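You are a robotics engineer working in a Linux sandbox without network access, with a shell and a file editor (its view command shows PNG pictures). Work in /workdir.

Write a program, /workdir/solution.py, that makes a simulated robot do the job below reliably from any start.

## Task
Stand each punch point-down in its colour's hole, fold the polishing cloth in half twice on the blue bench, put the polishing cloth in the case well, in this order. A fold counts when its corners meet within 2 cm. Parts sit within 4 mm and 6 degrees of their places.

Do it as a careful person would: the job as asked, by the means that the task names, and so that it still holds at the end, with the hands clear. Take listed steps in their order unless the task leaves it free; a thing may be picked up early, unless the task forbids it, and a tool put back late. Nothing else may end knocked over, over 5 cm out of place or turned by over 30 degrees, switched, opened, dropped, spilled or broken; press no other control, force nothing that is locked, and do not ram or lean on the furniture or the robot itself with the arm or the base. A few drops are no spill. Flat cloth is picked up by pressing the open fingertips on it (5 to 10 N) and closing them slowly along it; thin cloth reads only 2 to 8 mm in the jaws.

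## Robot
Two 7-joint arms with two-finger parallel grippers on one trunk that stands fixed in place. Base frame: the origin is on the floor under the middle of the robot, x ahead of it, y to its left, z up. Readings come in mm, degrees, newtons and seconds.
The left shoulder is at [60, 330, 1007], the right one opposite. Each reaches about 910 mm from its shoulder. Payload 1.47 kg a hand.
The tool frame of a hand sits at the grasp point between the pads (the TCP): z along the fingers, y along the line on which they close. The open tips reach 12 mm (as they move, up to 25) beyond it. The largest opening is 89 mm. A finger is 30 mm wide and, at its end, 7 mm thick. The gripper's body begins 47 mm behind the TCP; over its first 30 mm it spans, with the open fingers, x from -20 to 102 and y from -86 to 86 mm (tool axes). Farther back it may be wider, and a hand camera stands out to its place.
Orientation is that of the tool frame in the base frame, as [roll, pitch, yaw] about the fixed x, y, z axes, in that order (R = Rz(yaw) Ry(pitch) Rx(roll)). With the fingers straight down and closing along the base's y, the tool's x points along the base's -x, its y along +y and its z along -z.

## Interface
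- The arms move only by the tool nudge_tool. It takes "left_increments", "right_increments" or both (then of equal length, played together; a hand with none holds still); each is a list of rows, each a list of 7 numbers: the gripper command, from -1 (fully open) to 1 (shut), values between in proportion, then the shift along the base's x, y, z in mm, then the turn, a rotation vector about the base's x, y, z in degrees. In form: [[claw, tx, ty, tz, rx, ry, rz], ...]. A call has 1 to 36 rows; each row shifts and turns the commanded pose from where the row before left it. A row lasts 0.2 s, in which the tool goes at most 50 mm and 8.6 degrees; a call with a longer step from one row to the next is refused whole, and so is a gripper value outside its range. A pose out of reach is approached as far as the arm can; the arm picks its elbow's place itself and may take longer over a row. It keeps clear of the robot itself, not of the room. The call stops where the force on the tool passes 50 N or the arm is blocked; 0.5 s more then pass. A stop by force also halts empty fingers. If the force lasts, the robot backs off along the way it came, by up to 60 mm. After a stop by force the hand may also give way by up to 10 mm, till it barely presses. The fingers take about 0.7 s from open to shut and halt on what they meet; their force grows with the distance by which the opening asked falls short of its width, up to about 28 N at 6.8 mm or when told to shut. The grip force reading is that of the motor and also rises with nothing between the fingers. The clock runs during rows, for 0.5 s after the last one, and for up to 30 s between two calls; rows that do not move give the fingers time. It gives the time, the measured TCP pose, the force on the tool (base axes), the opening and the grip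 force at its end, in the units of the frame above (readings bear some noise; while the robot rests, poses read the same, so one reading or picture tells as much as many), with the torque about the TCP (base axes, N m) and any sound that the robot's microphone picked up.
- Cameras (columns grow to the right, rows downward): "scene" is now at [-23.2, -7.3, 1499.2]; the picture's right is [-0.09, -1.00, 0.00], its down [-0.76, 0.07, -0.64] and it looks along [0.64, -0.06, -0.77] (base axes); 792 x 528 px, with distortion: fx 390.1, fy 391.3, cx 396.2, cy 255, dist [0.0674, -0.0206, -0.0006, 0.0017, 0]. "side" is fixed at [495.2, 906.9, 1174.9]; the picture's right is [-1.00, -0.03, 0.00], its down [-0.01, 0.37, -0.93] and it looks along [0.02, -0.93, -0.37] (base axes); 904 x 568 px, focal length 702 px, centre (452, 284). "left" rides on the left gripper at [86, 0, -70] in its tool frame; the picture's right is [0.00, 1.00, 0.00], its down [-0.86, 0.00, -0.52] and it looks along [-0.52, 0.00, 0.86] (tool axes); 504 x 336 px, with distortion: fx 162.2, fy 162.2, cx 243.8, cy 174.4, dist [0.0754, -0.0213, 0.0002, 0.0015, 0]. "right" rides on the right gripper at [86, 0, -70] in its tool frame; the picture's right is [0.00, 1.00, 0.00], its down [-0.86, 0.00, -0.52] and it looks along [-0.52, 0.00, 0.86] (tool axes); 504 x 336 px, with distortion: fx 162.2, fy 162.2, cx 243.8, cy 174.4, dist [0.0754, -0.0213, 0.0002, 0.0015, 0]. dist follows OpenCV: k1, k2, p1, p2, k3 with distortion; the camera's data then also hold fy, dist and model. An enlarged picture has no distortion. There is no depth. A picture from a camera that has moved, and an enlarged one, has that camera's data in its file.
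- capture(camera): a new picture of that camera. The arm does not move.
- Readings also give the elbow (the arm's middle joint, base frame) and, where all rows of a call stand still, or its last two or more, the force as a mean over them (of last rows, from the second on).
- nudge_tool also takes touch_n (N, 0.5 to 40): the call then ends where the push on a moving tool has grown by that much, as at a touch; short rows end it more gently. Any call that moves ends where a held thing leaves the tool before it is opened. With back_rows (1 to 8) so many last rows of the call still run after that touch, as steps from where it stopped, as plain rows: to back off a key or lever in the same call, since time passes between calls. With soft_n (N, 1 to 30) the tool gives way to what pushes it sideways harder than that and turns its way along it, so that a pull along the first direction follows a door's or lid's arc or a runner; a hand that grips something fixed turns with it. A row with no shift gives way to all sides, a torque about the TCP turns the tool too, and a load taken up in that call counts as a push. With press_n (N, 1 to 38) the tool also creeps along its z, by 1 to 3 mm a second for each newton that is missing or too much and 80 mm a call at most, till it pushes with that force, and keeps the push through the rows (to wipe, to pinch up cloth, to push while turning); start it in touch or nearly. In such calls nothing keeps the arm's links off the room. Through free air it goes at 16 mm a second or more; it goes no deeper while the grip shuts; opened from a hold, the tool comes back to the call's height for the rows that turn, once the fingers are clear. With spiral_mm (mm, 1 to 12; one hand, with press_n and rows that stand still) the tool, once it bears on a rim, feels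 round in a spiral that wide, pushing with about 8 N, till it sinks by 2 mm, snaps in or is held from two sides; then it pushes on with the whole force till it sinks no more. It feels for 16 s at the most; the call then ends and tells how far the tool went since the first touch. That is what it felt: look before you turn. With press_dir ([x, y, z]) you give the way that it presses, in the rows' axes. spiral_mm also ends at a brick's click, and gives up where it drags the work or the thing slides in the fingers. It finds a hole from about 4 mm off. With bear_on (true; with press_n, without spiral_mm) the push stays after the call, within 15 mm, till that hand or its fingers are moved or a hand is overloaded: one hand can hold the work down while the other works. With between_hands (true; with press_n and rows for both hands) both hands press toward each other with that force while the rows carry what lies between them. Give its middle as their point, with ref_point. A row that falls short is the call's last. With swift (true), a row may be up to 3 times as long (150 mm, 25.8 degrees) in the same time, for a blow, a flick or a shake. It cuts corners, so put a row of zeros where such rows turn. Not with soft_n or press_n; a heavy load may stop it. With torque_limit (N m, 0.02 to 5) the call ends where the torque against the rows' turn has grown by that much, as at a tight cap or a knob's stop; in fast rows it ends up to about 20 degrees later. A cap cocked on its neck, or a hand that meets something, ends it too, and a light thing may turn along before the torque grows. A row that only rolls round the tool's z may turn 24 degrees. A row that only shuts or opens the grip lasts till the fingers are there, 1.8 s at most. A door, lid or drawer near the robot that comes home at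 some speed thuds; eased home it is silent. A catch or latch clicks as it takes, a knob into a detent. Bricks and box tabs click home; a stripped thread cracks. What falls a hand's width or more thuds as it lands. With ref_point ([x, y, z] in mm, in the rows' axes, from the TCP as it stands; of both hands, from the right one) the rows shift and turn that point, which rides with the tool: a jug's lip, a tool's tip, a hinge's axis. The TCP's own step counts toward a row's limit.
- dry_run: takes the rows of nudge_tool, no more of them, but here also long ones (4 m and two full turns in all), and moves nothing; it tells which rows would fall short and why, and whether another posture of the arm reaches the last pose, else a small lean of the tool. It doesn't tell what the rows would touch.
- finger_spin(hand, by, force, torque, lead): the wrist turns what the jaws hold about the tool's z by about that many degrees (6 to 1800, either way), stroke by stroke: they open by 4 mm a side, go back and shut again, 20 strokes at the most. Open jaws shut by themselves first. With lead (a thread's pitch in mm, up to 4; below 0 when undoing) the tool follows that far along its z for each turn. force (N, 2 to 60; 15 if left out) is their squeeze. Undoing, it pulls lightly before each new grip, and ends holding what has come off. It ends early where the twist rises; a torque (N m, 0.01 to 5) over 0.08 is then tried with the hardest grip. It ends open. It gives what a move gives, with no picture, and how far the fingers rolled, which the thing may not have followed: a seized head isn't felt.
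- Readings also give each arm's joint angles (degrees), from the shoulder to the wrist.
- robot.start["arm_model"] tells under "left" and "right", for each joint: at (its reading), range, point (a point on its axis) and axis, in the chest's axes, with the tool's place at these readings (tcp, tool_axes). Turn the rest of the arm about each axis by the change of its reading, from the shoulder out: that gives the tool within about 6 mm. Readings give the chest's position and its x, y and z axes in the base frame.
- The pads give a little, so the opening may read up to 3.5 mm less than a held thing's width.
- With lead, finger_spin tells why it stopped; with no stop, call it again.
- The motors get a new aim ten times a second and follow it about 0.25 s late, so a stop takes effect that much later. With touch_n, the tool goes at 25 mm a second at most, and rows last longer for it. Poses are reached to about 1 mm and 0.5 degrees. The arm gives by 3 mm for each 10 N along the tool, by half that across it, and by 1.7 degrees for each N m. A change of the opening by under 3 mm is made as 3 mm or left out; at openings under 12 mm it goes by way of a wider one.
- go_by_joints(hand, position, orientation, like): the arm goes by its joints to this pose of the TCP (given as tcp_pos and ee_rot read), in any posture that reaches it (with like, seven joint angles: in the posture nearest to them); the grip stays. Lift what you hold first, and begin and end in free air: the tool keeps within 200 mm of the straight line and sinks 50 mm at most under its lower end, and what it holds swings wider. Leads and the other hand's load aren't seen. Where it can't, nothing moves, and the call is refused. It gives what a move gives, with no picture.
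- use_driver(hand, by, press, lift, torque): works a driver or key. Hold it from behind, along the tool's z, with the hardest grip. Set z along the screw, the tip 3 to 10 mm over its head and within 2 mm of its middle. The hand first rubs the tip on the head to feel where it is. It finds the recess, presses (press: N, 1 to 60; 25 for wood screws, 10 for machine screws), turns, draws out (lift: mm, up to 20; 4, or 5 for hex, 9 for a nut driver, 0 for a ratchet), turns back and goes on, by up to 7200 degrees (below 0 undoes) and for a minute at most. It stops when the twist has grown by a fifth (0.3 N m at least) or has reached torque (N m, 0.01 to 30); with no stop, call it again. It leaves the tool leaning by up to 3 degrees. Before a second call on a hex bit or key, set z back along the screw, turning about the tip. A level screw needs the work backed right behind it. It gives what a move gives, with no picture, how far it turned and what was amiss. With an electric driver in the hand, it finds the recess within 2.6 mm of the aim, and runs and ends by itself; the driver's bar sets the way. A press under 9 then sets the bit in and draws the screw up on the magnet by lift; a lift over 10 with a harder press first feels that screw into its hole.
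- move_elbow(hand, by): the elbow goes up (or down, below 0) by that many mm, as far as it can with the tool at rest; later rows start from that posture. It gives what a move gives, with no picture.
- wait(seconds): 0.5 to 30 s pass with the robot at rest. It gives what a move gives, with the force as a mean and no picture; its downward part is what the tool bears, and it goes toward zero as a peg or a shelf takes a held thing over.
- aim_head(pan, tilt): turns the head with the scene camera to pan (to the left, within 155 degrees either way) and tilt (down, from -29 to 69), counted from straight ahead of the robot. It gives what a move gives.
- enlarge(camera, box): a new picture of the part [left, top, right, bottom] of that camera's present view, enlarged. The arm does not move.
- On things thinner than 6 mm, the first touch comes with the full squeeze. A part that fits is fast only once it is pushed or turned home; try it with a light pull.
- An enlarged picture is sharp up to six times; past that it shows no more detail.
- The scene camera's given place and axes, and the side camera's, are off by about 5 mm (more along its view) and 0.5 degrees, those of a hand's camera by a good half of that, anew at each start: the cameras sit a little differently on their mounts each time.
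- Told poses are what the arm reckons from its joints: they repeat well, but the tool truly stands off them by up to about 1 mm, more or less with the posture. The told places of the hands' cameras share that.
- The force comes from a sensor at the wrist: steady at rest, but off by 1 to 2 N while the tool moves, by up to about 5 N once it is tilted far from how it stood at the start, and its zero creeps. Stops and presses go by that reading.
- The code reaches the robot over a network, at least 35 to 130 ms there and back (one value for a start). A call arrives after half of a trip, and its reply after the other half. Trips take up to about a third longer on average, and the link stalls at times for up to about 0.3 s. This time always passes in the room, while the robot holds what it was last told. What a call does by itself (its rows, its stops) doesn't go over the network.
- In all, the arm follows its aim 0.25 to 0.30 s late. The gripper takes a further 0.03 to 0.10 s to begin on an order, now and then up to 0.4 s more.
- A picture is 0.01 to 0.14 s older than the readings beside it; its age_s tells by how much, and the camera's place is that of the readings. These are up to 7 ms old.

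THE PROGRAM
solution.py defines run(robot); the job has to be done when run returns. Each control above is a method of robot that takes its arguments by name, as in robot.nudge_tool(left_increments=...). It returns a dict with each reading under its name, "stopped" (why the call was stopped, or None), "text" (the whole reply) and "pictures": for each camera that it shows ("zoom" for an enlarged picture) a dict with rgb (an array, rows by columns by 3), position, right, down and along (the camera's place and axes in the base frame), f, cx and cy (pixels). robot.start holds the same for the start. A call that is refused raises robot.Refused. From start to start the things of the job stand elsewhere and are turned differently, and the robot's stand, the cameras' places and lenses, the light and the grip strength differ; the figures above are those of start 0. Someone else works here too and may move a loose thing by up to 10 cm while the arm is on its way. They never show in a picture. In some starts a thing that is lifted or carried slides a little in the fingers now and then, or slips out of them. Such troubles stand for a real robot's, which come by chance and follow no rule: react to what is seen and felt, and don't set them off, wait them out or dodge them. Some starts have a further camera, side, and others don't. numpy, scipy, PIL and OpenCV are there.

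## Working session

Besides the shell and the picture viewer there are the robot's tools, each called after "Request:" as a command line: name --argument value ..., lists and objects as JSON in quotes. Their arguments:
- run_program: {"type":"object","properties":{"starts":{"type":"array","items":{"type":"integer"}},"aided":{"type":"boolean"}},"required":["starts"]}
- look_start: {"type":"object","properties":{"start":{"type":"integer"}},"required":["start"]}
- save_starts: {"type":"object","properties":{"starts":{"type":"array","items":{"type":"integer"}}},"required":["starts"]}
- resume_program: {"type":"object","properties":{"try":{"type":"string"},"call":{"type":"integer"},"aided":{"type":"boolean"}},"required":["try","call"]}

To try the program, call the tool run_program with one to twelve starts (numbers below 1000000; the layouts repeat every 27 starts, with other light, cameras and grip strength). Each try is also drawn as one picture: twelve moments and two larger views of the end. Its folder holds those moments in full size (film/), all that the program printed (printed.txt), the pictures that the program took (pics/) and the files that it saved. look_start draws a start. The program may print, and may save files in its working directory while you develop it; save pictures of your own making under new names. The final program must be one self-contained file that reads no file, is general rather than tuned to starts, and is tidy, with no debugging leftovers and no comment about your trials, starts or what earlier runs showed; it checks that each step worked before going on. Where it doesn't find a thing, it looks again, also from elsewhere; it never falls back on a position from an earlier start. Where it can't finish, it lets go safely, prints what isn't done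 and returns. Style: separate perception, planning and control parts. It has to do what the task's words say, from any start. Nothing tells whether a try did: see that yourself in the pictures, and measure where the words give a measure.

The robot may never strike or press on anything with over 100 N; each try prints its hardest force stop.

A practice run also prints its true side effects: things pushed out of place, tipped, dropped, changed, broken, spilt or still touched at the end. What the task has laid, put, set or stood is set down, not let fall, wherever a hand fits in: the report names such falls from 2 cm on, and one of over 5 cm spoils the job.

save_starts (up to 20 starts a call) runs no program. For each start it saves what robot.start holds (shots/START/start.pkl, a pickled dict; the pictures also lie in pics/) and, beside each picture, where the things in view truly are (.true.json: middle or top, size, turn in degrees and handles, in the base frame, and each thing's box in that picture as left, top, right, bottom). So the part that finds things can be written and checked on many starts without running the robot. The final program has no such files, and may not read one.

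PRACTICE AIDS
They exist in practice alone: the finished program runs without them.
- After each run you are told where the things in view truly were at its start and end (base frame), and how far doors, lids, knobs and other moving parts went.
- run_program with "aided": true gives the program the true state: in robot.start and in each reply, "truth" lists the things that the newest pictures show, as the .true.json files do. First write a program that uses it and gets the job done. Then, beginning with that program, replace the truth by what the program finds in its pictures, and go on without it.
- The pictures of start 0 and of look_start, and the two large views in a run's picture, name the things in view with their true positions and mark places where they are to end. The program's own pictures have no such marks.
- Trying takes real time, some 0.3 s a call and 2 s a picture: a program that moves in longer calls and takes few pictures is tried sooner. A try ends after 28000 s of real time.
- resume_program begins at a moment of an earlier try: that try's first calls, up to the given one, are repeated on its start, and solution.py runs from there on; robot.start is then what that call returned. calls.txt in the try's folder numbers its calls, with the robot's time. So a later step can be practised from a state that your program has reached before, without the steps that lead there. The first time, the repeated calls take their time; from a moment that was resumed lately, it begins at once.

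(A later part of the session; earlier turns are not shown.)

View /workdir/runs/089_start329/film.png

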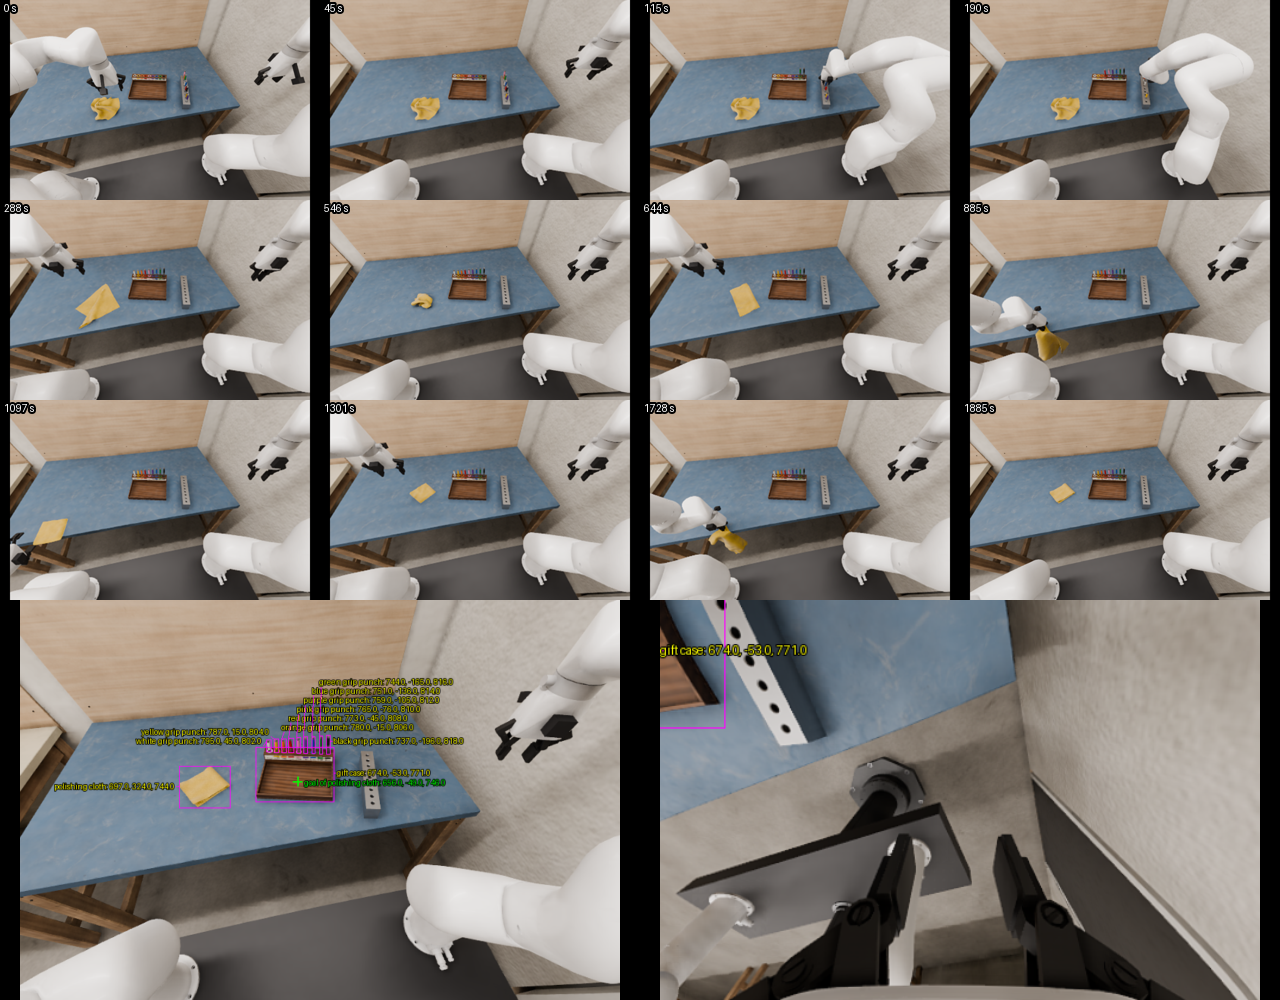

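View /workdir/runs/089_start339/film.png

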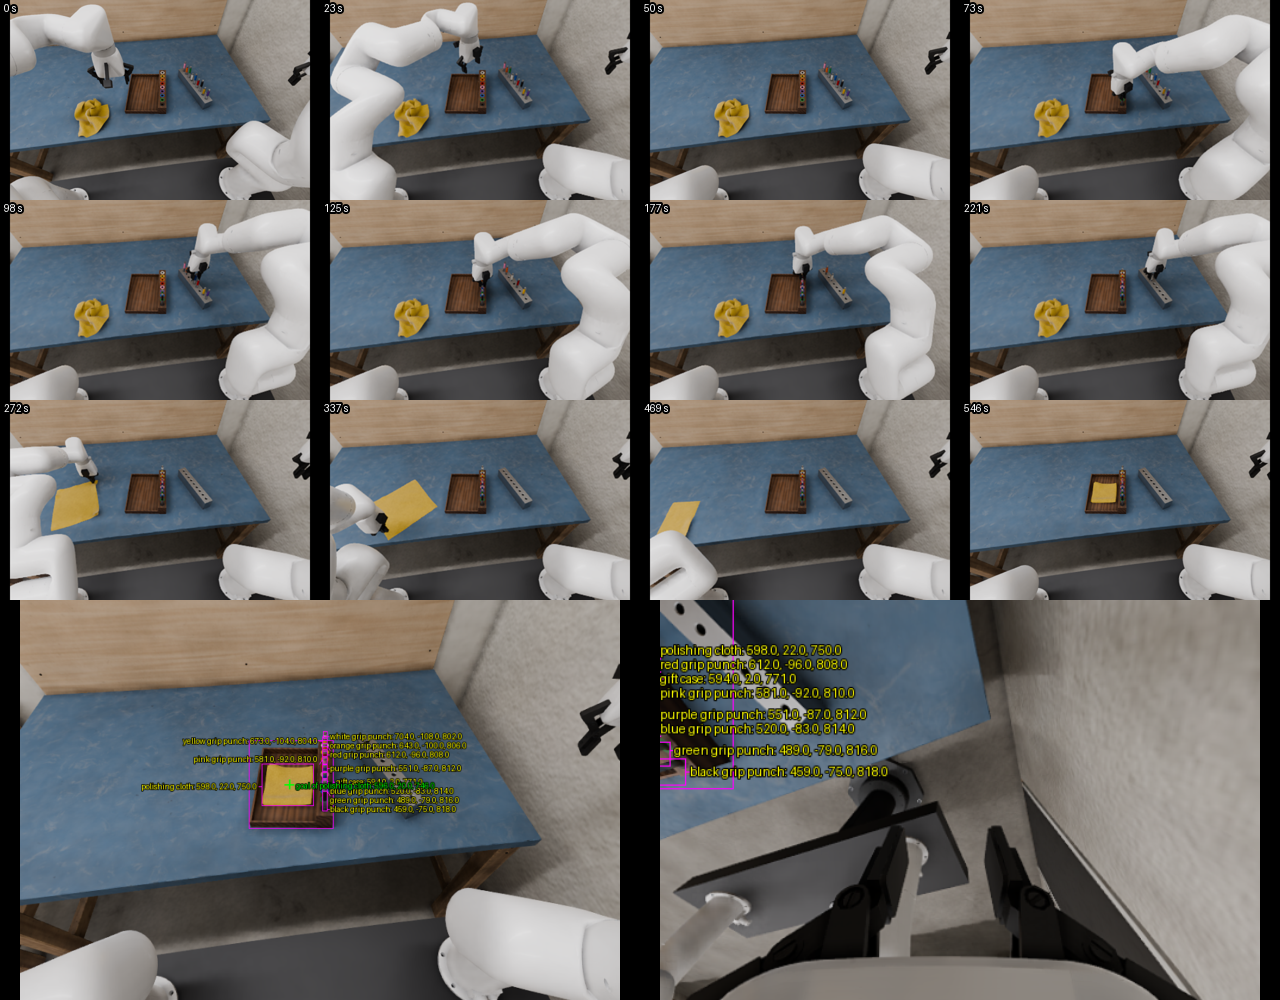

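```bash
cd /workdir && cat src/74_cloth.py && cat src/72_handling.py
```

```text
class ClothJob:
    """Spreads the cloth out, folds it twice and lays it in the well."""

    MOST_STEPS = 40

    def __init__(self, rig, bench):
        self.rig, self.bench, self.hands = rig, bench, Handling(rig)
        self.folds = 0          # how many folds have been made, if the outline bears them out
        self.crease = None      # the way that the first crease faces
        self.hangings = []      # of the present run of them: (side of the corner, area afterward)
        self.leeway = 0.0       # how much thicker a hold may be, after some have been given up
        self.mislaid = 0        # how often the arm has not got through the way into the well
        self.begun = False

    def do(self):
        """Takes the step that the cloth's present shape calls for, until it lies in the well."""
        bench, self.begun = self.bench, True
        bench.locate_case(LEFT)
        bench.locate_cloth()
        for _ in range(self.MOST_STEPS):
            if self.folds == 2 and is_folded(bench.cloth, 2, 0.954):
                if self.stow():
                    return
            elif self.folds and is_folded(bench.cloth, 1, 0.955 if self.hangings else 0.944):
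                self.fold_again()
            elif is_flat(bench.cloth):
                self.fold_once()
            elif self.folds == 2 or self.hangs_in_vain():
                self.fetch(bench.cloth)
                bench.give_way(LEFT)
                bench.locate_cloth()
            else:
                self.hang()
        raise Failed("the cloth is not folded and in the well")

    def hangs_in_vain(self):
        """Whether several hangings in a row have not spread the cloth any wider."""
        return len(self.hangings) > 3 + np.argmax([0] + [area // 5000 for _, area in self.hangings])

    def shove(self, goal, by=0.0, radius=250.0):
        """Slides the cloth as a whole, so that its middle comes to the goal."""
        bench = self.bench
        way = plan_shove(bench.cloth.centre, np.asarray(goal, float), by, case_points(bench.case))
        if way is None:
            raise Failed("the cloth lies where no hand can get at it")
        self.hands.slide(LEFT, way)
        if self.crease is not None:
            self.crease += by
        return bench.locate_cloth(goal, radius)

    def hang(self):
        """Hangs the cloth off the bench by a corner and draws it back up."""
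        bench, cloth = self.bench, self.bench.cloth
        sense = self.hangings[-1][0] if len(self.hangings) > 1 else 0
        corner, lane = choose_corner(cloth, bool(self.hangings), sense), plan_lane(bench.case, bench.edge)
        side = side_of(corner, cloth)
        outward = bearing(corner.point - cloth.centre)
        behind = ((cloth.centre - cloth.points) @ unit(outward)).max()
        goal = np.array([bench.edge + behind - 25, lane])
        expected = goal + [length(corner.point - cloth.centre), 0]
        corner = min(self.shove(goal, -outward).corners, key=lambda k: k.doubt + 0.5 * length(k.point - expected))
        note("corner", corner.point, corner.inward, corner.doubt)
        self.hands.hang(*plan_hang(corner, bench.edge, lane))
        self.folds, self.crease = min(self.folds, 1), None
        self.hangings.append((side, bench.locate_cloth([bench.edge, lane] + DRAWN_TO).area))

    def iron(self):
        """Wipes the corners of the flat cloth, since one that curls would be folded over."""
        bench, cloth = self.bench, self.bench.cloth
        outwards = cloth.box(FOLD_ANGLE).angle + np.array([225, 135, 45, -45])
        ways = [iron_way(cloth.extreme(outward), outward) for outward in outwards]
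        for way in ways:
            if room(LEFT, way, 0, case_points(bench.case)) > 10 and bench.travel(LEFT, way[0], 0):
                self.hands.iron(way)
        bench.locate_cloth(cloth.centre)

    def fold_once(self):
        """Both hands lift the cloth by its middle line and lay the hanging halves down together."""
        rig, bench, hands = self.rig, self.bench, self.hands
        self.iron()
        centre, angle, span = middle_line(bench.cloth, bench.cloth.box(FOLD_ANGLE).angle)
        ways = plan_tent(centre, angle, span, case_points(bench.case), 6)
        if ways is None:
            return self.shove([bench.edge, plan_lane(bench.case, bench.edge)] + DRAWN_TO, FOLD_ANGLE - angle)
        note("tent", centre, angle, np.array([lean_of(pose.R) for pose in ways[RIGHT]]))
        self.hangings = []
        hover = {hand: with_tips_at(way[0], PINCH_OPENING, 70) for hand, way in ways.items()}
        rig.rest(LEFT, aloft(LEFT, hover[LEFT], 60))
        if all(bench.travel(hand, hover[hand], PINCH_OPENING) for hand in (RIGHT, LEFT)):
            if hands.pinch({hand: way[0] for hand, way in ways.items()}):
                rig.move({hand: way[1:4] for hand, way in ways.items()}, step=25)
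                rig.move({hand: way[4:] for hand, way in ways.items()}, step=49)
            hands.release(ways)
        rig.go(LEFT, aloft(LEFT, rig.pose(LEFT), 60))
        bench.park(RIGHT)
        self.folds, self.crease = 1, bench.locate_cloth(centre).box(angle).angle

    def offer(self, lane, depth):
        """Squares the folded cloth, which is that deep, up to the bench's edge, with its near side jutting over it.
        That side may droop, so the far one is the measure."""
        bench = self.bench
        far = bench.edge - GRIP_GAP - GRIP_DEPTH + depth
        box = bench.cloth.box()
        for _ in range(3):
            box = self.shove([far - box.size[0] / 2, lane], -box.angle, depth / 2 + 60).box()
            note(" offer", box.centre[0] + box.size[0] / 2 - far, box.angle, box.size)
            if abs(box.centre[0] + box.size[0] / 2 - far) < 7 and abs(box.angle) < 5:
                break
        return box

    def take_back(self, hand):
        """Gives up a hold at the bench's edge and slides the cloth onto the bench again."""
        bench = self.bench
        self.leeway += 1.5
        self.hands.release([hand], 70)
        bench.give_way(LEFT)
        bench.locate_cloth(bench.cloth.centre)
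        if hand == RIGHT:
            self.shove([bench.cloth.centre[0], bench.case.left_end + 130])
        self.shove(bench.cloth.centre + [55, 0])

    def fold_again(self):
        """The left hand takes one end of the strip at the bench's edge and turns it over like a page."""
        rig, bench, hands = self.rig, self.bench, self.hands
        self.hangings = []
        strip = self.shove([bench.edge + 170, EDGE_LANE[LEFT]], -bench.cloth.lengthwise().angle).box()
        if self.crease is not None:
            outward = nearest(strip.angle + 90, self.crease, 180)
            for along in (85, -85):
                hands.dab(strip.centre + along * unit(strip.angle) + (strip.size[1] / 2 - 12) * unit(outward), outward)
            strip = bench.locate_cloth(strip.centre, 200).box()
        whole = sum(far_side(bench.cloth, strip.centre, strip.angle + end) for end in (0, 180))
        strip = self.offer(EDGE_LANE[LEFT], strip.size[0])
        grip, heading = grip_spot(strip, bench.edge), strip.angle
        ahead = far_side(bench.cloth, grip, heading)
        held = whole - ahead
        if not hands.scoop(LEFT, scoop_way(LEFT, grip, heading, 4), 7.5 + self.leeway):
            return self.take_back(LEFT)
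        rig.go(LEFT, *page_turn(grip, heading, ahead - held)[:3], step=25)
        end = grip + (ahead - 30) * unit(heading)
        seen = find_cloth(rig.look(LEFT, circle(end, 100, BENCH_Z)), end, 90, bench.case)
        drawn = 0 if seen is None else np.clip(far_side(seen, grip, heading) - ahead, -5, 30)
        note(" page", whole, held, float(drawn))
        rig.go(LEFT, *page_turn(grip, heading, ahead + drawn - held)[3:], step=25)
        hands.release([LEFT], 60)
        self.folds = 2
        square = bench.locate_cloth(strip.centre + [70, 0], 160).box()
        hands.dab(square.centre - (square.size[0] / 2 - 12) * unit(square.angle), square.angle)
        bench.locate_cloth(square.centre, 130)

    def stow(self):
        """Takes the square by its last crease and lays it in the well; tells whether it lies there as it should.
        A pleat that has drawn the layers apart is evened out by laying it once more."""
        rig, bench, hands = self.rig, self.bench, self.hands
        bench.locate_case(LEFT)
        lays = plan_lays(bench.case, bench.edge)
        hand, way = lays[self.mislaid % len(lays)]
        note("lay", hand, bench.case.local(tip_of(way[2])))
        depth = bench.cloth.box().size[0]
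        if hand == RIGHT:
            self.offer(bench.case.left_end + 130, depth)
        square = self.offer(EDGE_LANE[hand], depth)
        grip = grip_spot(square, bench.edge)
        bench.give_way(hand)
        approach = scoop_way(hand, grip, square.angle, 8)
        if not (bench.travel(hand, approach[0][1]) and hands.scoop(hand, approach, 9.5 + self.leeway)):
            self.take_back(hand)
            return False
        rig.go(hand, *lift_way(hand, grip, square.angle, 290), step=30)
        laid = hands.lay(hand, way)
        if laid and is_humped(rig.capture(hand), bench.case, way[2].p):
            rig.go(hand, *take_up_way(hand, way), step=25)
            laid = hands.lay(hand, way)
        if laid:
            hands.release([hand])
        elif hands.holds(hand):
            self.mislaid += 1
            self.let_go()
        return self.is_stowed(hand)

    def is_stowed(self, hand):
        """Whether the cloth lies folded in the well. If not, it is brought back to the bench and found there."""
        bench = self.bench
        for attempt in range(4):
            cloth = bench.view_well(hand)
            note("cloth well", bench.case.well, cloth and (cloth.centre.round(), float(bench.case.beyond_well(cloth.points).max())))
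            if cloth is None:
                break
            if attempt == 0 and is_folded(cloth, 2, 0.943, 19) and bench.case.beyond_well(cloth.points).max() < 4:
                return True
            self.fetch(cloth)
        bench.give_way(LEFT)
        bench.locate_cloth()
        return False

    def fetch(self, cloth):
        """Pinches the cloth up, wherever it lies, and lets it down loosely on the open bench."""
        rig, bench = self.rig, self.bench
        plan = plan_fetch(cloth, bench.case)
        if plan is None:
            raise Failed("the cloth lies where no hand can get at it")
        hand, pose = plan
        self.folds, self.hangings = 0, []
        bench.give_way(hand)
        for force in (8, 11):
            if (bench.travel(hand, with_tips_at(pose, SHOVE_OPENING, 80), SHOVE_OPENING)
                    and self.hands.pinch_by_feel(hand, pose, force)):
                rig.go(hand, aloft(hand, pose, 200), step=30)
                self.let_go()
                break
            self.hands.release([hand])

    def let_go(self):
        """Lowers cloth that hangs from a hand onto the open bench."""
        rig, bench = self.rig, self.bench
        spot = np.array([bench.edge + DRAWN_TO[0], bench.case.left_end + 170])
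        for hand in (LEFT, RIGHT):
            if rig.opening[hand] == 0 and self.hands.holds(hand):
                R = pointing_down(azimuth(hand, spot))
                down = [leaning(hand, spot, height, R) for height in (335, 25)]
                rig.go(hand, aloft(hand, rig.pose(hand), 150), *down, step=35)
                self.hands.release([hand])


PIN_FORCE = 25.0            # enough to hold cloth that catches on the bench's edge


class Handling:
    """The ways in which the hands take hold of cloth."""

    def __init__(self, rig):
        self.rig = rig

    def press(self, poses, force, opening):
        """Sets the fingertips down on the cloth."""
        rig = self.rig
        rig.opening.update(dict.fromkeys(poses, opening))
        rig.move({hand: [with_tips_at(pose, opening, height) for height in (70, 16, 5)]
                  for hand, pose in poses.items()})
        rig.jaws(poses, *[opening] * 3, press_n=force, press_dir=DOWN)

    def lift(self, hands, by=70.0):
        ways = {hand: [self.rig.raised(hand, by)] for hand in hands}
        for _ in range(3):
            if not self.rig.move(ways):
                break

    def unwind(self, hand, pose):
        """Turns of the tool swing the elbow aside, where the arm can jam; this brings it back, over the pose."""
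        if self.rig.elbow_swing(hand) > 25:
            self.rig.rest(hand, aloft(hand, Pose(pose.p, pointing_down(azimuth(hand, pose.p))), 60))

    def drag(self, hand, way, force):
        """Takes the pressing fingertips along the way; tells whether they came to its end."""
        rig, opening = self.rig, self.rig.opening[hand]
        level = min(tip_height(rig.pose(hand), opening), 10)
        way = [with_tips_at(pose, opening, level) for pose in way]
        rig.go(hand, *way, step=32, press_n=force, press_dir=DOWN)
        return rig.arrived(hand, way[-1], 25)

    def slide(self, hand, way):
        """Moves the cloth under two fingertips from the first pose through the others."""
        self.unwind(hand, way[0])
        self.press({hand: way[0]}, 5.5, SHOVE_OPENING)
        self.drag(hand, way[1:], 5.5)
        self.lift([hand])

    def hang(self, off, back):
        """Pins a corner and takes it along both ways. The pin is not lifted while the cloth hangs from it."""
        self.unwind(LEFT, off[0])
        self.press({LEFT: off[0]}, PIN_FORCE, 0)
        self.drag(LEFT, off[1:], PIN_FORCE)
        for aside in (0, 60, -60, 120):
            at = self.rig.pose(LEFT)
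            detour = [Pose(at.p + [0, aside, 0], at.R)] if aside else []
            if self.drag(LEFT, detour + [pose for pose in back[:-1] if pose.p[0] > at.p[0]] + back[-1:], PIN_FORCE):
                break
        self.lift([LEFT])

    def dab(self, xy, yaw):
        """Presses a crease flat under two fingertips."""
        self.press({LEFT: pitched(LEFT, xy, 0, nearest(yaw, azimuth(LEFT, xy), 180))}, 18, SHOVE_OPENING)
        self.lift([LEFT], 30)

    def iron(self, way):
        """Wipes a corner flat."""
        rig = self.rig
        rig.go(LEFT, *way[:3], opening=0, step=20)
        rig.jaws([LEFT], 0, 0, 0, press_n=6, press_dir=DOWN)
        self.drag(LEFT, way[3:], 6)
        self.lift([LEFT], 45)

    def holds(self, hand):
        return 1.0 < self.rig.width(hand) < 25

    def squeeze(self, hands):
        """Shuts the jaws anew where they have not taken a firm hold."""
        for hand in hands:
            if self.rig.squeeze(hand) < 15:
                self.rig.jaws([hand], self.rig.width(hand) + 5, 0)
        note(" hold", *[(self.rig.width(hand), self.rig.squeeze(hand)) for hand in hands])
        return all(map(self.holds, hands))

    def gather(self, poses, opening, force):
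        """Gathers flat cloth between the pressing fingertips."""
        rig = self.rig
        openings = np.linspace(opening, RIDGE_WIDTH, int(opening / 5))
        swung = np.maximum(np.diff(tip_reach(openings)), 0)
        rig.play({hand: [[opening, *(pose.R @ [0.4 * (-1) ** i, 0, -out]), 0, 0, 0]
                         for i, (opening, out) in enumerate(zip(openings[1:], swung))]
                  for hand, pose in poses.items()}, press_n=force, press_dir=DOWN)
        rig.play({hand: [[opening, 0, 0, up, 0, 0, 0] for opening, up in ((RIDGE_WIDTH, 2.5), (0, 0.5), (0, 0.5))]
                  for hand in poses})
        return self.squeeze(poses)

    def pinch(self, poses):
        """Pinches up cloth that lies flat on the bench."""
        self.press(poses, 6, PINCH_OPENING)
        return self.gather(poses, PINCH_OPENING, 6)

    def pinch_by_feel(self, hand, pose, force):
        """Pinches up cloth whose height is not known. Layers take a wider pinch than a single sheet."""
        self.rig.go(hand, with_tips_at(pose, SHOVE_OPENING, 0), touch_n=5)
        self.rig.jaws([hand], *[SHOVE_OPENING] * 3, press_n=force, press_dir=DOWN)
        return self.gather({hand: pose}, SHOVE_OPENING, force)

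    def scoop(self, hand, way, thickest):
        """Takes cloth that juts over the bench's edge by its faces. Too thick a hold has crumpled it."""
        rig = self.rig
        rig.go(hand, *[pose for _, pose in way[:3]], opening=way[0][0], step=35)
        if not rig.arrived(hand, way[2][1], 5):
            return False
        poses = [rig.pose(hand)] + [pose for _, pose in way[3:]]
        rows = [[opening, *(to.p - at.p), 0, 0, 0] for (opening, _), at, to in zip(way[3:], poses, poses[1:])]
        rig.play({hand: rows[:-1] + [[0, *rows[-1][1:]], [0, *rig.STILL]]})
        return self.squeeze([hand]) and rig.width(hand) < thickest

    def lay(self, hand, way):
        """Takes hanging cloth along the way, from a posture in which the arm gets through it; tells whether it did."""
        rig = self.rig
        detours = [[], upright_turn(hand, rig.pose(hand), way[0])]
        detour = next((poses for poses in detours if rig.can_go(hand, *poses, *way)), None)
        if detour is not None:
            rig.go(hand, *detour, way[0], step=30)
        for attempt in range(2):
            if attempt or not rig.arrived(hand, way[0]):
                note("by joints", attempt)
                rig.rest(hand, way[0])
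            if not self.holds(hand):
                break
            for part, step in ((way[:1], 25), (way[1:3], 25), (way[3:], 18)):
                rig.go(hand, *part, step=step)
            if rig.arrived(hand, way[-1]):
                return True
            rig.go(hand, aloft(hand, rig.pose(hand), 105), step=30)
        return False

    def release(self, hands, opening=50.0):
        """Opens the jaws, the lower finger no nearer to the ground than it is, and draws them back."""
        rig = self.rig
        rise = {hand: rig.pose(hand).R[:, 1] * np.clip(3 * rig.pose(hand).R[2, 1], -1, 1) for hand in hands}
        rig.play({hand: [[share * opening, *(opening / 4 * rise[hand]), 0, 0, 0] for share in (0.5, 1)]
                  for hand in hands})
        rig.move({hand: [backed(rig.pose(hand), 35)] for hand in hands})
        self.lift(hands, 45)
```

```bash
cd /workdir && ls runs/089_start329 | head; ls runs/089_start329/pics | wc -l; ls runs/089_start329/pics | grep png | tr '\n' ' ' | head -c 5000; echo; sed -n 1,5p runs/089_start329/calls.txt; ls runs/089_start339/pics | grep png | tail -30 | tr '\n' ' '; echo; ls runs/089_start335/pics | grep png | wc -l
```

```text
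calls.txt
film
film.png
pics
printed.txt
solution.py
322
000_left.png 000_right.png 000_scene.png 000_side.png 006_scene.png 008_left.png 009_zoom.png 012_zoom.png 014_zoom.png 017_zoom.png 018_scene.png 020_zoom.png 025_right.png 026_zoom.png 028_zoom.png 031_zoom.png 033_zoom.png 037_scene.png 039_zoom.png 040_zoom.png 043_zoom.png 049_zoom.png 050_zoom.png 053_zoom.png 059_zoom.png 065_zoom.png 067_zoom.png 074_zoom.png 080_zoom.png 082_zoom.png 088_zoom.png 090_zoom.png 092_zoom.png 098_zoom.png 1001_zoom.png 1009_zoom.png 1016_zoom.png 1023_zoom.png 104_zoom.png 106_zoom.png 112_zoom.png 118_zoom.png 120_zoom.png 126_zoom.png 128_zoom.png 132_zoom.png 138_zoom.png 140_zoom.png 146_zoom.png 151_zoom.png 154_zoom.png 160_zoom.png 166_zoom.png 168_zoom.png 175_zoom.png 181_zoom.png 183_zoom.png 189_zoom.png 194_zoom.png 199_zoom.png 202_scene.png 204_zoom.png 210_zoom.png 219_zoom.png 225_zoom.png 233_zoom.png 257_zoom.png 278_zoom.png 286_zoom.png 296_zoom.png 303_zoom.png 307_zoom.png 314_zoom.png 320_zoom.png 322_zoom.png 330_zoom.png 337_zoom.png 365_zoom.png 367_zoom.png 370_scene.png 372_zoom.png 386_scene.png 388_zoom.png 395_zoom.png 404_zoom.png 411_zoom.png 419_zoom.png 425_zoom.png 432_zoom.png 439_zoom.png 446_zoom.png 454_zoom.png 461_zoom.png 468_zoom.png 476_zoom.png 490_scene.png 492_zoom.png 498_zoom.png 505_zoom.png 514_zoom.png 521_zoom.png 527_zoom.png 536_zoom.png 542_zoom.png 549_zoom.png 572_zoom.png 592_zoom.png 599_zoom.png 610_zoom.png 616_zoom.png 620_zoom.png 626_zoom.png 632_zoom.png 634_zoom.png 641_zoom.png 652_left.png 663_zoom.png 665_zoom.png 679_zoom.png 681_zoom.png 684_scene.png 686_zoom.png 693_zoom.png 700_zoom.png 707_zoom.png 715_zoom.png 722_zoom.png 730_zoom.png 737_zoom.png 746_zoom.png 753_zoom.png 761_zoom.png 774_scene.png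 776_zoom.png 783_zoom.png 790_zoom.png 797_zoom.png 804_zoom.png 812_zoom.png 819_zoom.png 826_zoom.png 833_zoom.png 839_zoom.png 847_zoom.png 861_scene.png 863_zoom.png 870_zoom.png 877_zoom.png 884_zoom.png 892_zoom.png 915_zoom.png 934_zoom.png 941_zoom.png 949_zoom.png 956_zoom.png 963_zoom.png 967_zoom.png 973_zoom.png 979_zoom.png 992_scene.png 994_zoom.png 
1 0.8 s nudge_tool
2 4.6 s go_by_joints
3 5.3 s nudge_tool
4 8.8 s go_by_joints
5 8.9 s capture
147_zoom.png 153_zoom.png 155_zoom.png 161_zoom.png 166_zoom.png 168_zoom.png 174_zoom.png 180_zoom.png 184_zoom.png 187_scene.png 189_zoom.png 196_zoom.png 205_zoom.png 211_zoom.png 220_zoom.png 226_zoom.png 234_zoom.png 259_zoom.png 280_zoom.png 286_zoom.png 297_zoom.png 303_zoom.png 308_zoom.png 314_zoom.png 320_zoom.png 323_zoom.png 329_zoom.png 340_left.png 345_zoom.png 347_zoom.png 
114
```

```bash
cd /workdir && cat src/30_cloth_seen.py src/62_bench.py
```

```text
def is_cloth(view):
    """Mask of what is yellow (wood is redder), judged against the cloth's own shade, which glare can make pale.
    Sloping parts shine almost white, and count where they border on the yellow."""
    r, g, b = np.moveaxis(cv2.GaussianBlur(view.rgb, (0, 0), 0.8), -1, 0)
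    yellow = (g - b - 4) / (g + 1) * (g - b > 0.58 * (r - b))
    plain = yellow > 0.17
    if not plain.any():
        return plain
    core = ndimage.binary_opening(yellow > np.clip(0.5 * np.median(yellow[plain]), 0.12, 0.25))
    shining = (yellow > 0.02) & (r > 0.92 * np.median(r[plain]))
    return ndimage.binary_dilation(core, iterations=int(np.ceil(9 / view.cell)), mask=shining)


Corner = namedtuple("Corner", "point inward index doubt")
Box = namedtuple("Box", "centre angle size")


class Outline:
    """The cloth's silhouette on the bench, as counter-clockwise points 1 mm apart."""

    def __init__(self, contour):
        smooth = ndimage.gaussian_filter1d(contour, 1.2, axis=0, mode="wrap")
        closed = np.vstack([smooth, smooth[:1]])
        run = np.r_[0, np.cumsum(np.linalg.norm(np.diff(closed, axis=0), axis=1))]
        steps = np.arange(0, run[-1], 1.0)
        self.points = np.stack([np.interp(steps, run, closed[:, i]) for i in (0, 1)], 1)
        moments = cv2.moments(self.points.astype(np.float32))
        self.area = moments["m00"]
        self.centre = np.array([moments["m10"], moments["m01"]]) / self.area
        self.corners = self._corners()

    def arc(self, start, stop):
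        return self.points.take(np.arange(start, stop), axis=0, mode="wrap")

    def _turning(self, span):
        ahead = np.roll(self.points, -span, 0) - self.points
        behind = self.points - np.roll(self.points, span, 0)
        return wrap(np.degrees(np.arctan2(*ahead.T[::-1]) - np.arctan2(*behind.T[::-1])))

    def _corners(self):
        """Convex bends of the outline. A real corner of the cloth is a crisp right angle with
        straight sides; `doubt` grows as a bend departs from that."""
        fine, medium, coarse = self._turning(8), self._turning(22), self._turning(45)
        strength = fine + medium
        peaks = (strength == ndimage.maximum_filter1d(strength, 41, mode="wrap")) & (medium > 28)
        found = []
        for i in np.flatnonzero(peaks):
            ends = self.arc(i - 25, i + 26)[[0, -1]]
            chord = bearing(ends[1] - ends[0])
            doubt = (0.4 * abs(fine[i] - 82) + 0.4 * abs(medium[i] - 87) + 0.3 * abs(coarse[i] - 89))
            found.append(Corner(self.points[i], chord + 90, int(i), float(doubt)))
        return found

    def box(self, facing=0.0):
        """The smallest rectangle round the outline, its own x as near to `facing` as can be."""
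        centre, size, angle = cv2.minAreaRect(self.points.astype(np.float32))
        quarters = round((facing - angle) / 90)
        return Box(np.array(centre), angle + 90 * quarters, np.roll(size, quarters))

    def lengthwise(self):
        """That rectangle with its own x along its longer sides."""
        box = self.box()
        return box if box.size[0] > box.size[1] else self.box(wrap(box.angle + 90, 180))

    def extreme(self, direction):
        return self.points[np.argmax(self.points @ unit(direction))]


def outline_of(view, mask):
    contour = view.contour(ndimage.binary_opening(mask, iterations=2))
    if contour is None or cv2.contourArea(contour.astype(np.float32)) < 0.06 * CLOTH_SIDE ** 2:
        return None
    return Outline(contour)


def hidden_by(solid, picture, view, z):
    """Mask of what a convex solid covers of the view, which is drawn at height z."""
    drop = (solid[:, 2:] - z) / (picture.position[2] - solid[:, 2:])
    return view.inside(solid[:, :2] + drop * (solid[:, :2] - picture.position[:2]))


def find_cloth(picture, around, half, case):
    """Outline of the cloth on the bench near `around`. What the case covers is left out."""
    view = TopView(picture, around, half, BENCH_Z + 2, cell=max(0.5, half / 400))
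    solid = np.r_[at_height(case.corners, BENCH_Z + 2), at_height(case.corners, WELL_RIM),
                  at_height(case.bar, HOLE_TOP)]
    covered = ndimage.binary_dilation(hidden_by(solid, picture, view, BENCH_Z + 2), iterations=int(5 / view.cell))
    return outline_of(view, is_cloth(view) & ~covered)


def find_cloth_in_case(picture, case):
    """Outline of the cloth if it lies in or on the case; else None."""
    view = TopView(picture, case.well, 300, HOLE_FLOOR + 4, cell=0.75)
    label = np.r_[at_height(case.bar[2:], HOLE_FLOOR + 4), at_height(case.bar[2:], HOLE_TOP)]
    cloth = outline_of(view, is_cloth(view) & ~hidden_by(label, picture, view, HOLE_FLOOR + 4))
    return cloth if cloth is not None and case.beyond_case(cloth.points).min() < -12 else None


def is_flat(cloth):
    """Whether the outline is the full square, with no corner tucked in."""
    angle = cloth.box().angle
    corners = np.array([cloth.extreme(angle + 45 + 90 * k) for k in range(4)])
    sides = np.linalg.norm(corners - np.roll(corners, 1, 0), axis=1)
    note("flat?", "%.3f" % (cloth.area / CLOTH_SIDE ** 2), sides)
    return cloth.area > 0.915 * CLOTH_SIDE ** 2 and sides.min() > CLOTH_SIDE - 22


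def is_folded(cloth, times, fill, spread=14.0):
    """Whether the outline is the trim rectangle of a cloth folded that often: it fills that share of its box,
    which is less than `spread` too large. Layers that miss one another by 2 cm would widen or notch it."""
    size = np.sort(cloth.box().size)
    excess = size - [CLOTH_SIDE / 2, CLOTH_SIDE / times]
    note("folded?", excess, "%.3f" % (cloth.area / size.prod()))
    return -8 < excess.min() and excess.max() < spread and cloth.area > fill * size.prod()


def is_humped(picture, case, toward):
    """Whether cloth that lies in the well stands as high as the rim beside the bar, in the half toward that place.
    The picture is one from low over the opposite wall."""
    view = TopView(picture, case.well, 150, WELL_RIM)
    along, across = case.local(view.xy[is_cloth(view)]).T
    beside_bar = (along * np.sign(case.local(toward)[0]) > 20) & (np.abs(across + 15) < 20)
    note("hump", beside_bar.sum())
    return beside_bar.sum() > 150


def middle_line(cloth, angle):
    """(centre, angle, length) of the line that halves the flat cloth, square to about that angle."""
    left, right = ((cloth.extreme(angle + side * 45) + cloth.extreme(angle + side * 135)) / 2 for side in (1, -1))
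    return (left + right) / 2, bearing(left - right) - 90, length(left - right)


def far_side(cloth, origin, heading):
    """How far from `origin` the middle of the outline's side toward `heading` lies."""
    along, across = np.array([unit(heading), unit(heading + 90)]) @ (cloth.points - origin).T
    along = along[np.abs(across) < max(45, np.abs(across).min() + 1)]
    return float(np.median(along[along > along.max() - 30]))


def find_bench_edge(picture, around, half):
    """The x of the bench's near edge."""
    view = TopView(picture, around, half, BENCH_Z, cell=half / 150)
    seen = view.rgb.sum(-1) > 0
    blue = ((unlike_bench(view.rgb) < 0.5) & seen).sum(1) / np.maximum(seen.sum(1), 1)
    rise = ndimage.gaussian_filter1d(blue, 3, order=1)
    return float(view.xy[np.argmax(rise), 0, 0]) if blue.max() - blue.min() > 0.4 else None


PARK = {LEFT: Pose(np.array([330.0, 560.0, 1100.0]), pointing_down(20)),
        RIGHT: Pose(np.array([330.0, -560.0, 1100.0]), pointing_down(-20))}
WORK_AREA = np.array([620.0, -120.0])


class Bench:
    """What is known about the things on the bench, and the looks that keep it up to date."""

    def __init__(self, rig):
        self.rig = rig
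        self.case = None
        self.rack = None
        self.placed = []        # the punches that stand in their holes
        self.strays = {}        # those that have dropped into a wrong hole, and where
        self.edge = None
        self.cloth = None

    def travel(self, hand, goal, opening=None):
        """Up to the travel height, across, and down to the goal; tells whether the hand got there."""
        rig = self.rig
        for attempt in range(3):
            if attempt == 2:
                rig.go(hand, aloft(hand, rig.pose(hand), 50))
                rig.rest(hand, aloft(hand, goal, 50))
            low = [pose for pose in (rig.pose(hand), goal) if tip_of(pose)[2] < TRAVEL_HEIGHT - 1]
            stopped = rig.go(hand, *[aloft(hand, pose) for pose in low], goal, opening=opening)
            if rig.arrived(hand, goal) or (stopped and "force" in stopped):
                break
            note("travel short", hand, rig.pose(hand).p - goal.p, [l for l in rig.state["text"].split("\n") if "reach" in l] if not stopped else stopped[:70])
        return rig.arrived(hand, goal)

    def park(self, hand):
        rig = self.rig
        if not rig.arrived(hand, PARK[hand]):
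            rig.go(hand, aloft(hand, rig.pose(hand), 130 if rig.holds_punch(hand) else 60))
            rig.rest(hand, PARK[hand])

    def give_way(self, hand):
        """Takes the other hand out of this one's way."""
        self.park(LEFT if hand == RIGHT else RIGHT)

    def standing(self):
        return {**self.rack.punches, **self.strays, **{colour: self.case.hole(colour) for colour in self.placed}}

    def look_from_above(self, hand, xy, radius, height=450.0, aside=(0, 0), yaw=None, opening=OPEN):
        """A picture of the bench round xy, from a camera that stands over it or that far aside."""
        yaw = azimuth(hand, xy) if yaw is None else yaw
        target = at_height(np.asarray(xy)[:2] + aside - 0.26 * height * unit(yaw), BENCH_Z)
        self.travel(hand, viewpoint(hand, target, height, yaw, 15), opening)
        return self.rig.look(hand, circle(xy, radius, BENCH_Z))

    def overviews(self, hand):
        """Wide pictures of the bench from one place after another."""
        self.park(hand)
        yield self.rig.capture("scene")
        side = 1 if hand == LEFT else -1
        for y in (150, 400, -50):
            target = np.array([620, side * y, BENCH_Z])
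            self.travel(hand, viewpoint(hand, target, 450, azimuth(hand, target), 30))
            yield self.rig.capture(hand)

    def search(self, hand, find, confirm, what):
        """Looks for a thing from afar until a close look confirms the place."""
        for picture in self.overviews(hand):
            guess = find(picture)
            found = None if guess is None else confirm(guess)
            if found is not None:
                return found
        raise Failed(f"the {what} is nowhere to be seen")

    def view_rings(self, hand, swivel, pitch):
        """(picture, case) from a close look at the rings, or None."""
        case = self.case
        self.travel(hand, viewpoint(hand, at_height(case.middle, HOLE_TOP), 270,
                                    azimuth(hand, case.middle) + swivel, pitch))
        ends = [circle(case.hole(COLOURS[end]), 30, HOLE_TOP) for end in (0, -1)]
        picture = self.rig.look(hand, np.concatenate(ends))
        found = find_case(picture, case, 40)
        return None if found is None else (picture, found)

    def look_into(self, hand, case):
        """A picture from over the well, whence neither the bar nor the punches hide anything."""
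        return self.look_from_above(hand, case.place([0, -94]), 240, 400, -50 * case.axes[1], opening=None)

    def view_case(self, hand, guess):
        """The case, if it lies near the guess."""
        for _ in range(2):
            picture = self.look_into(hand, guess)
            spotted = spot_case(picture, guess.well, 130) or guess
            found = find_case(picture, spotted, 12) or find_case(picture, guess, 12)
            if length((found or spotted).middle - guess.middle) < 40:
                break
            guess = found or spotted
        return found

    def locate_case(self, hand):
        seen = self.case and self.view_case(hand, self.case)
        self.case = seen or self.search(hand, lambda picture: spot_case(picture, WORK_AREA, 380),
                                        lambda guess: self.view_case(hand, guess), "case")
        note("case", self.case.middle, self.case.angle)

    def calibrate(self, hand):
        """Measures how the hand's camera sits on its mount, from three looks at the rings."""
        for _ in range(3):
            sightings = [self.view_rings(hand, swivel, pitch) for swivel, pitch in ((-80, 0), (0, 30), (80, 0))]
            if all(sightings) and np.ptp([case.middle for _, case in sightings], axis=0).max() < 15:
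                error, self.case = mount_error(sightings)
                self.rig.mount_error[hand] += error
                note("mount", hand, error)
                return
            self.locate_case(hand)

    def survey(self):
        """Finds the case and the bench's edge, and calibrates both hands' cameras."""
        for hand in (LEFT, RIGHT):
            self.give_way(hand)
            self.locate_case(hand)
            self.calibrate(hand)
            if hand == LEFT:
                self.locate_edge()

    def view_rack(self, middle, angle, margin):
        """The rack and its punches from a close look at its side, or None."""
        rig = self.rig
        for _ in range(3):
            target = at_height(middle, HOLE_TOP + 35)
            self.travel(RIGHT, viewpoint(RIGHT, target, 290, nearest(angle, azimuth(RIGHT, middle), 180) + 90, 0), OPEN)
            row = find_rack(rig.look(RIGHT, circle(middle, 140 + margin, target[2])), middle, margin + 20)
            if row is None:
                return None
            (middle, angle), margin = row, 50
            if length(middle - target[:2]) < 35:
                break
        holes = row_holes(middle, angle)
        found = punches_in_holes(rig.look(RIGHT, row_space(middle, angle)),
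                                 [colour for colour in COLOURS if colour not in self.placed], dict(enumerate(holes)))
        return Rack(middle, angle, {colour: holes[k] for colour, k in found.items()})

    def locate_rack(self):
        seen = self.rack and self.view_rack(self.rack.middle, self.rack.angle, margin=110)
        self.rack = seen or self.search(RIGHT, lambda picture: locate_rack(picture, WORK_AREA - [0, 100], 330),
                                        lambda guess: self.view_rack(*guess, margin=50), "rack")
        note("rack", self.rack.middle, self.rack.angle, len(self.rack.punches))

    def view_well(self, hand):
        """The outline of the cloth in or on the case, or None."""
        self.give_way(hand)
        self.locate_case(hand)
        return find_cloth_in_case(self.look_into(hand, self.case), self.case)

    def check_holes(self, colour):
        """Finds out whether that punch stands in one of the holes that were free."""
        self.locate_case(RIGHT)
        holes = {hole: self.case.hole(hole) for hole in COLOURS}
        taken = [xy for other, xy in self.standing().items() if other != colour]
        free = {hole: xy for hole, xy in holes.items() if all(length(xy - other) > 15 for other in taken)}
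        self.strays.pop(colour, None)
        for pose in side_views(self.case)[:2]:
            if self.travel(RIGHT, pose, OPEN):
                picture = self.rig.look(RIGHT, row_space(self.case.middle, self.case.angle))
                hole = punches_in_holes(picture, [colour], free).get(colour)
                note("holes", colour, hole)
                if hole == colour:
                    return self.placed.append(colour)
                if hole is not None:
                    return self.strays.update({colour: holes[hole]})

    def locate_fallen(self, colour, near):
        """Looks for a fallen punch near a place, and then ever farther off."""
        grid = pattern_grid(130, 650, 260).reshape(-1, 2) + [[(self.edge + 900) / 2, 0]]
        places = [np.asarray(near)[:2]] + sorted((xy + [dx, 0] for xy in grid for dx in (-130, 130)),
                                                 key=lambda xy: length(xy - near[:2]))
        for place in places:
            hand = RIGHT if place[1] < 150 else LEFT
            self.give_way(hand)
            for fit in spot_fallen(self.look_from_above(hand, place, 240, 420), colour, place, 300, self.edge):
                middle = fit[:2] + 30 * unit(fit[3])
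                punch = find_fallen([self.look_from_above(hand, middle, 100, 320, aside * unit(fit[3] + 60))
                                     for aside in (0, 85, -85)], colour, fit)
                if punch is not None:
                    return punch
        raise Failed(f"the {colour} punch has fallen and is nowhere to be seen")

    def locate_edge(self):
        y = self.case.left_end + 300
        guess = find_bench_edge(self.rig.capture("scene"), [350, y - 300], 220)
        for x in ([] if guess is None else [guess + 20]) + [300, 450]:
            self.edge = find_bench_edge(self.look_from_above(LEFT, [x + 60, y], 170, yaw=0), [x, y], 100)
            if self.edge is not None:
                return
        raise Failed("the bench's edge is nowhere to be seen")

    def view_cloth(self, around, radius=250.0):
        """The cloth's outline from above, or None; looks again if it lies off the middle of the picture."""
        for _ in range(3):
            cloth = find_cloth(self.look_from_above(LEFT, around, radius, yaw=0), around, radius + 60, self.case)
            if cloth is None or np.abs(cloth.points - around).max() < radius - 5:
                break
            around, radius = cloth.centre, 250.0
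        return cloth

    def locate_cloth(self, around=None, radius=250.0):
        seen = None if around is None else self.view_cloth(np.asarray(around, float), radius)
        self.cloth = seen or self.search(LEFT, lambda picture: find_cloth(picture, [620, 300], 560, self.case),
                                         lambda guess: self.view_cloth(guess.centre), "cloth")
        note("cloth", self.cloth.centre)
        return self.cloth
```

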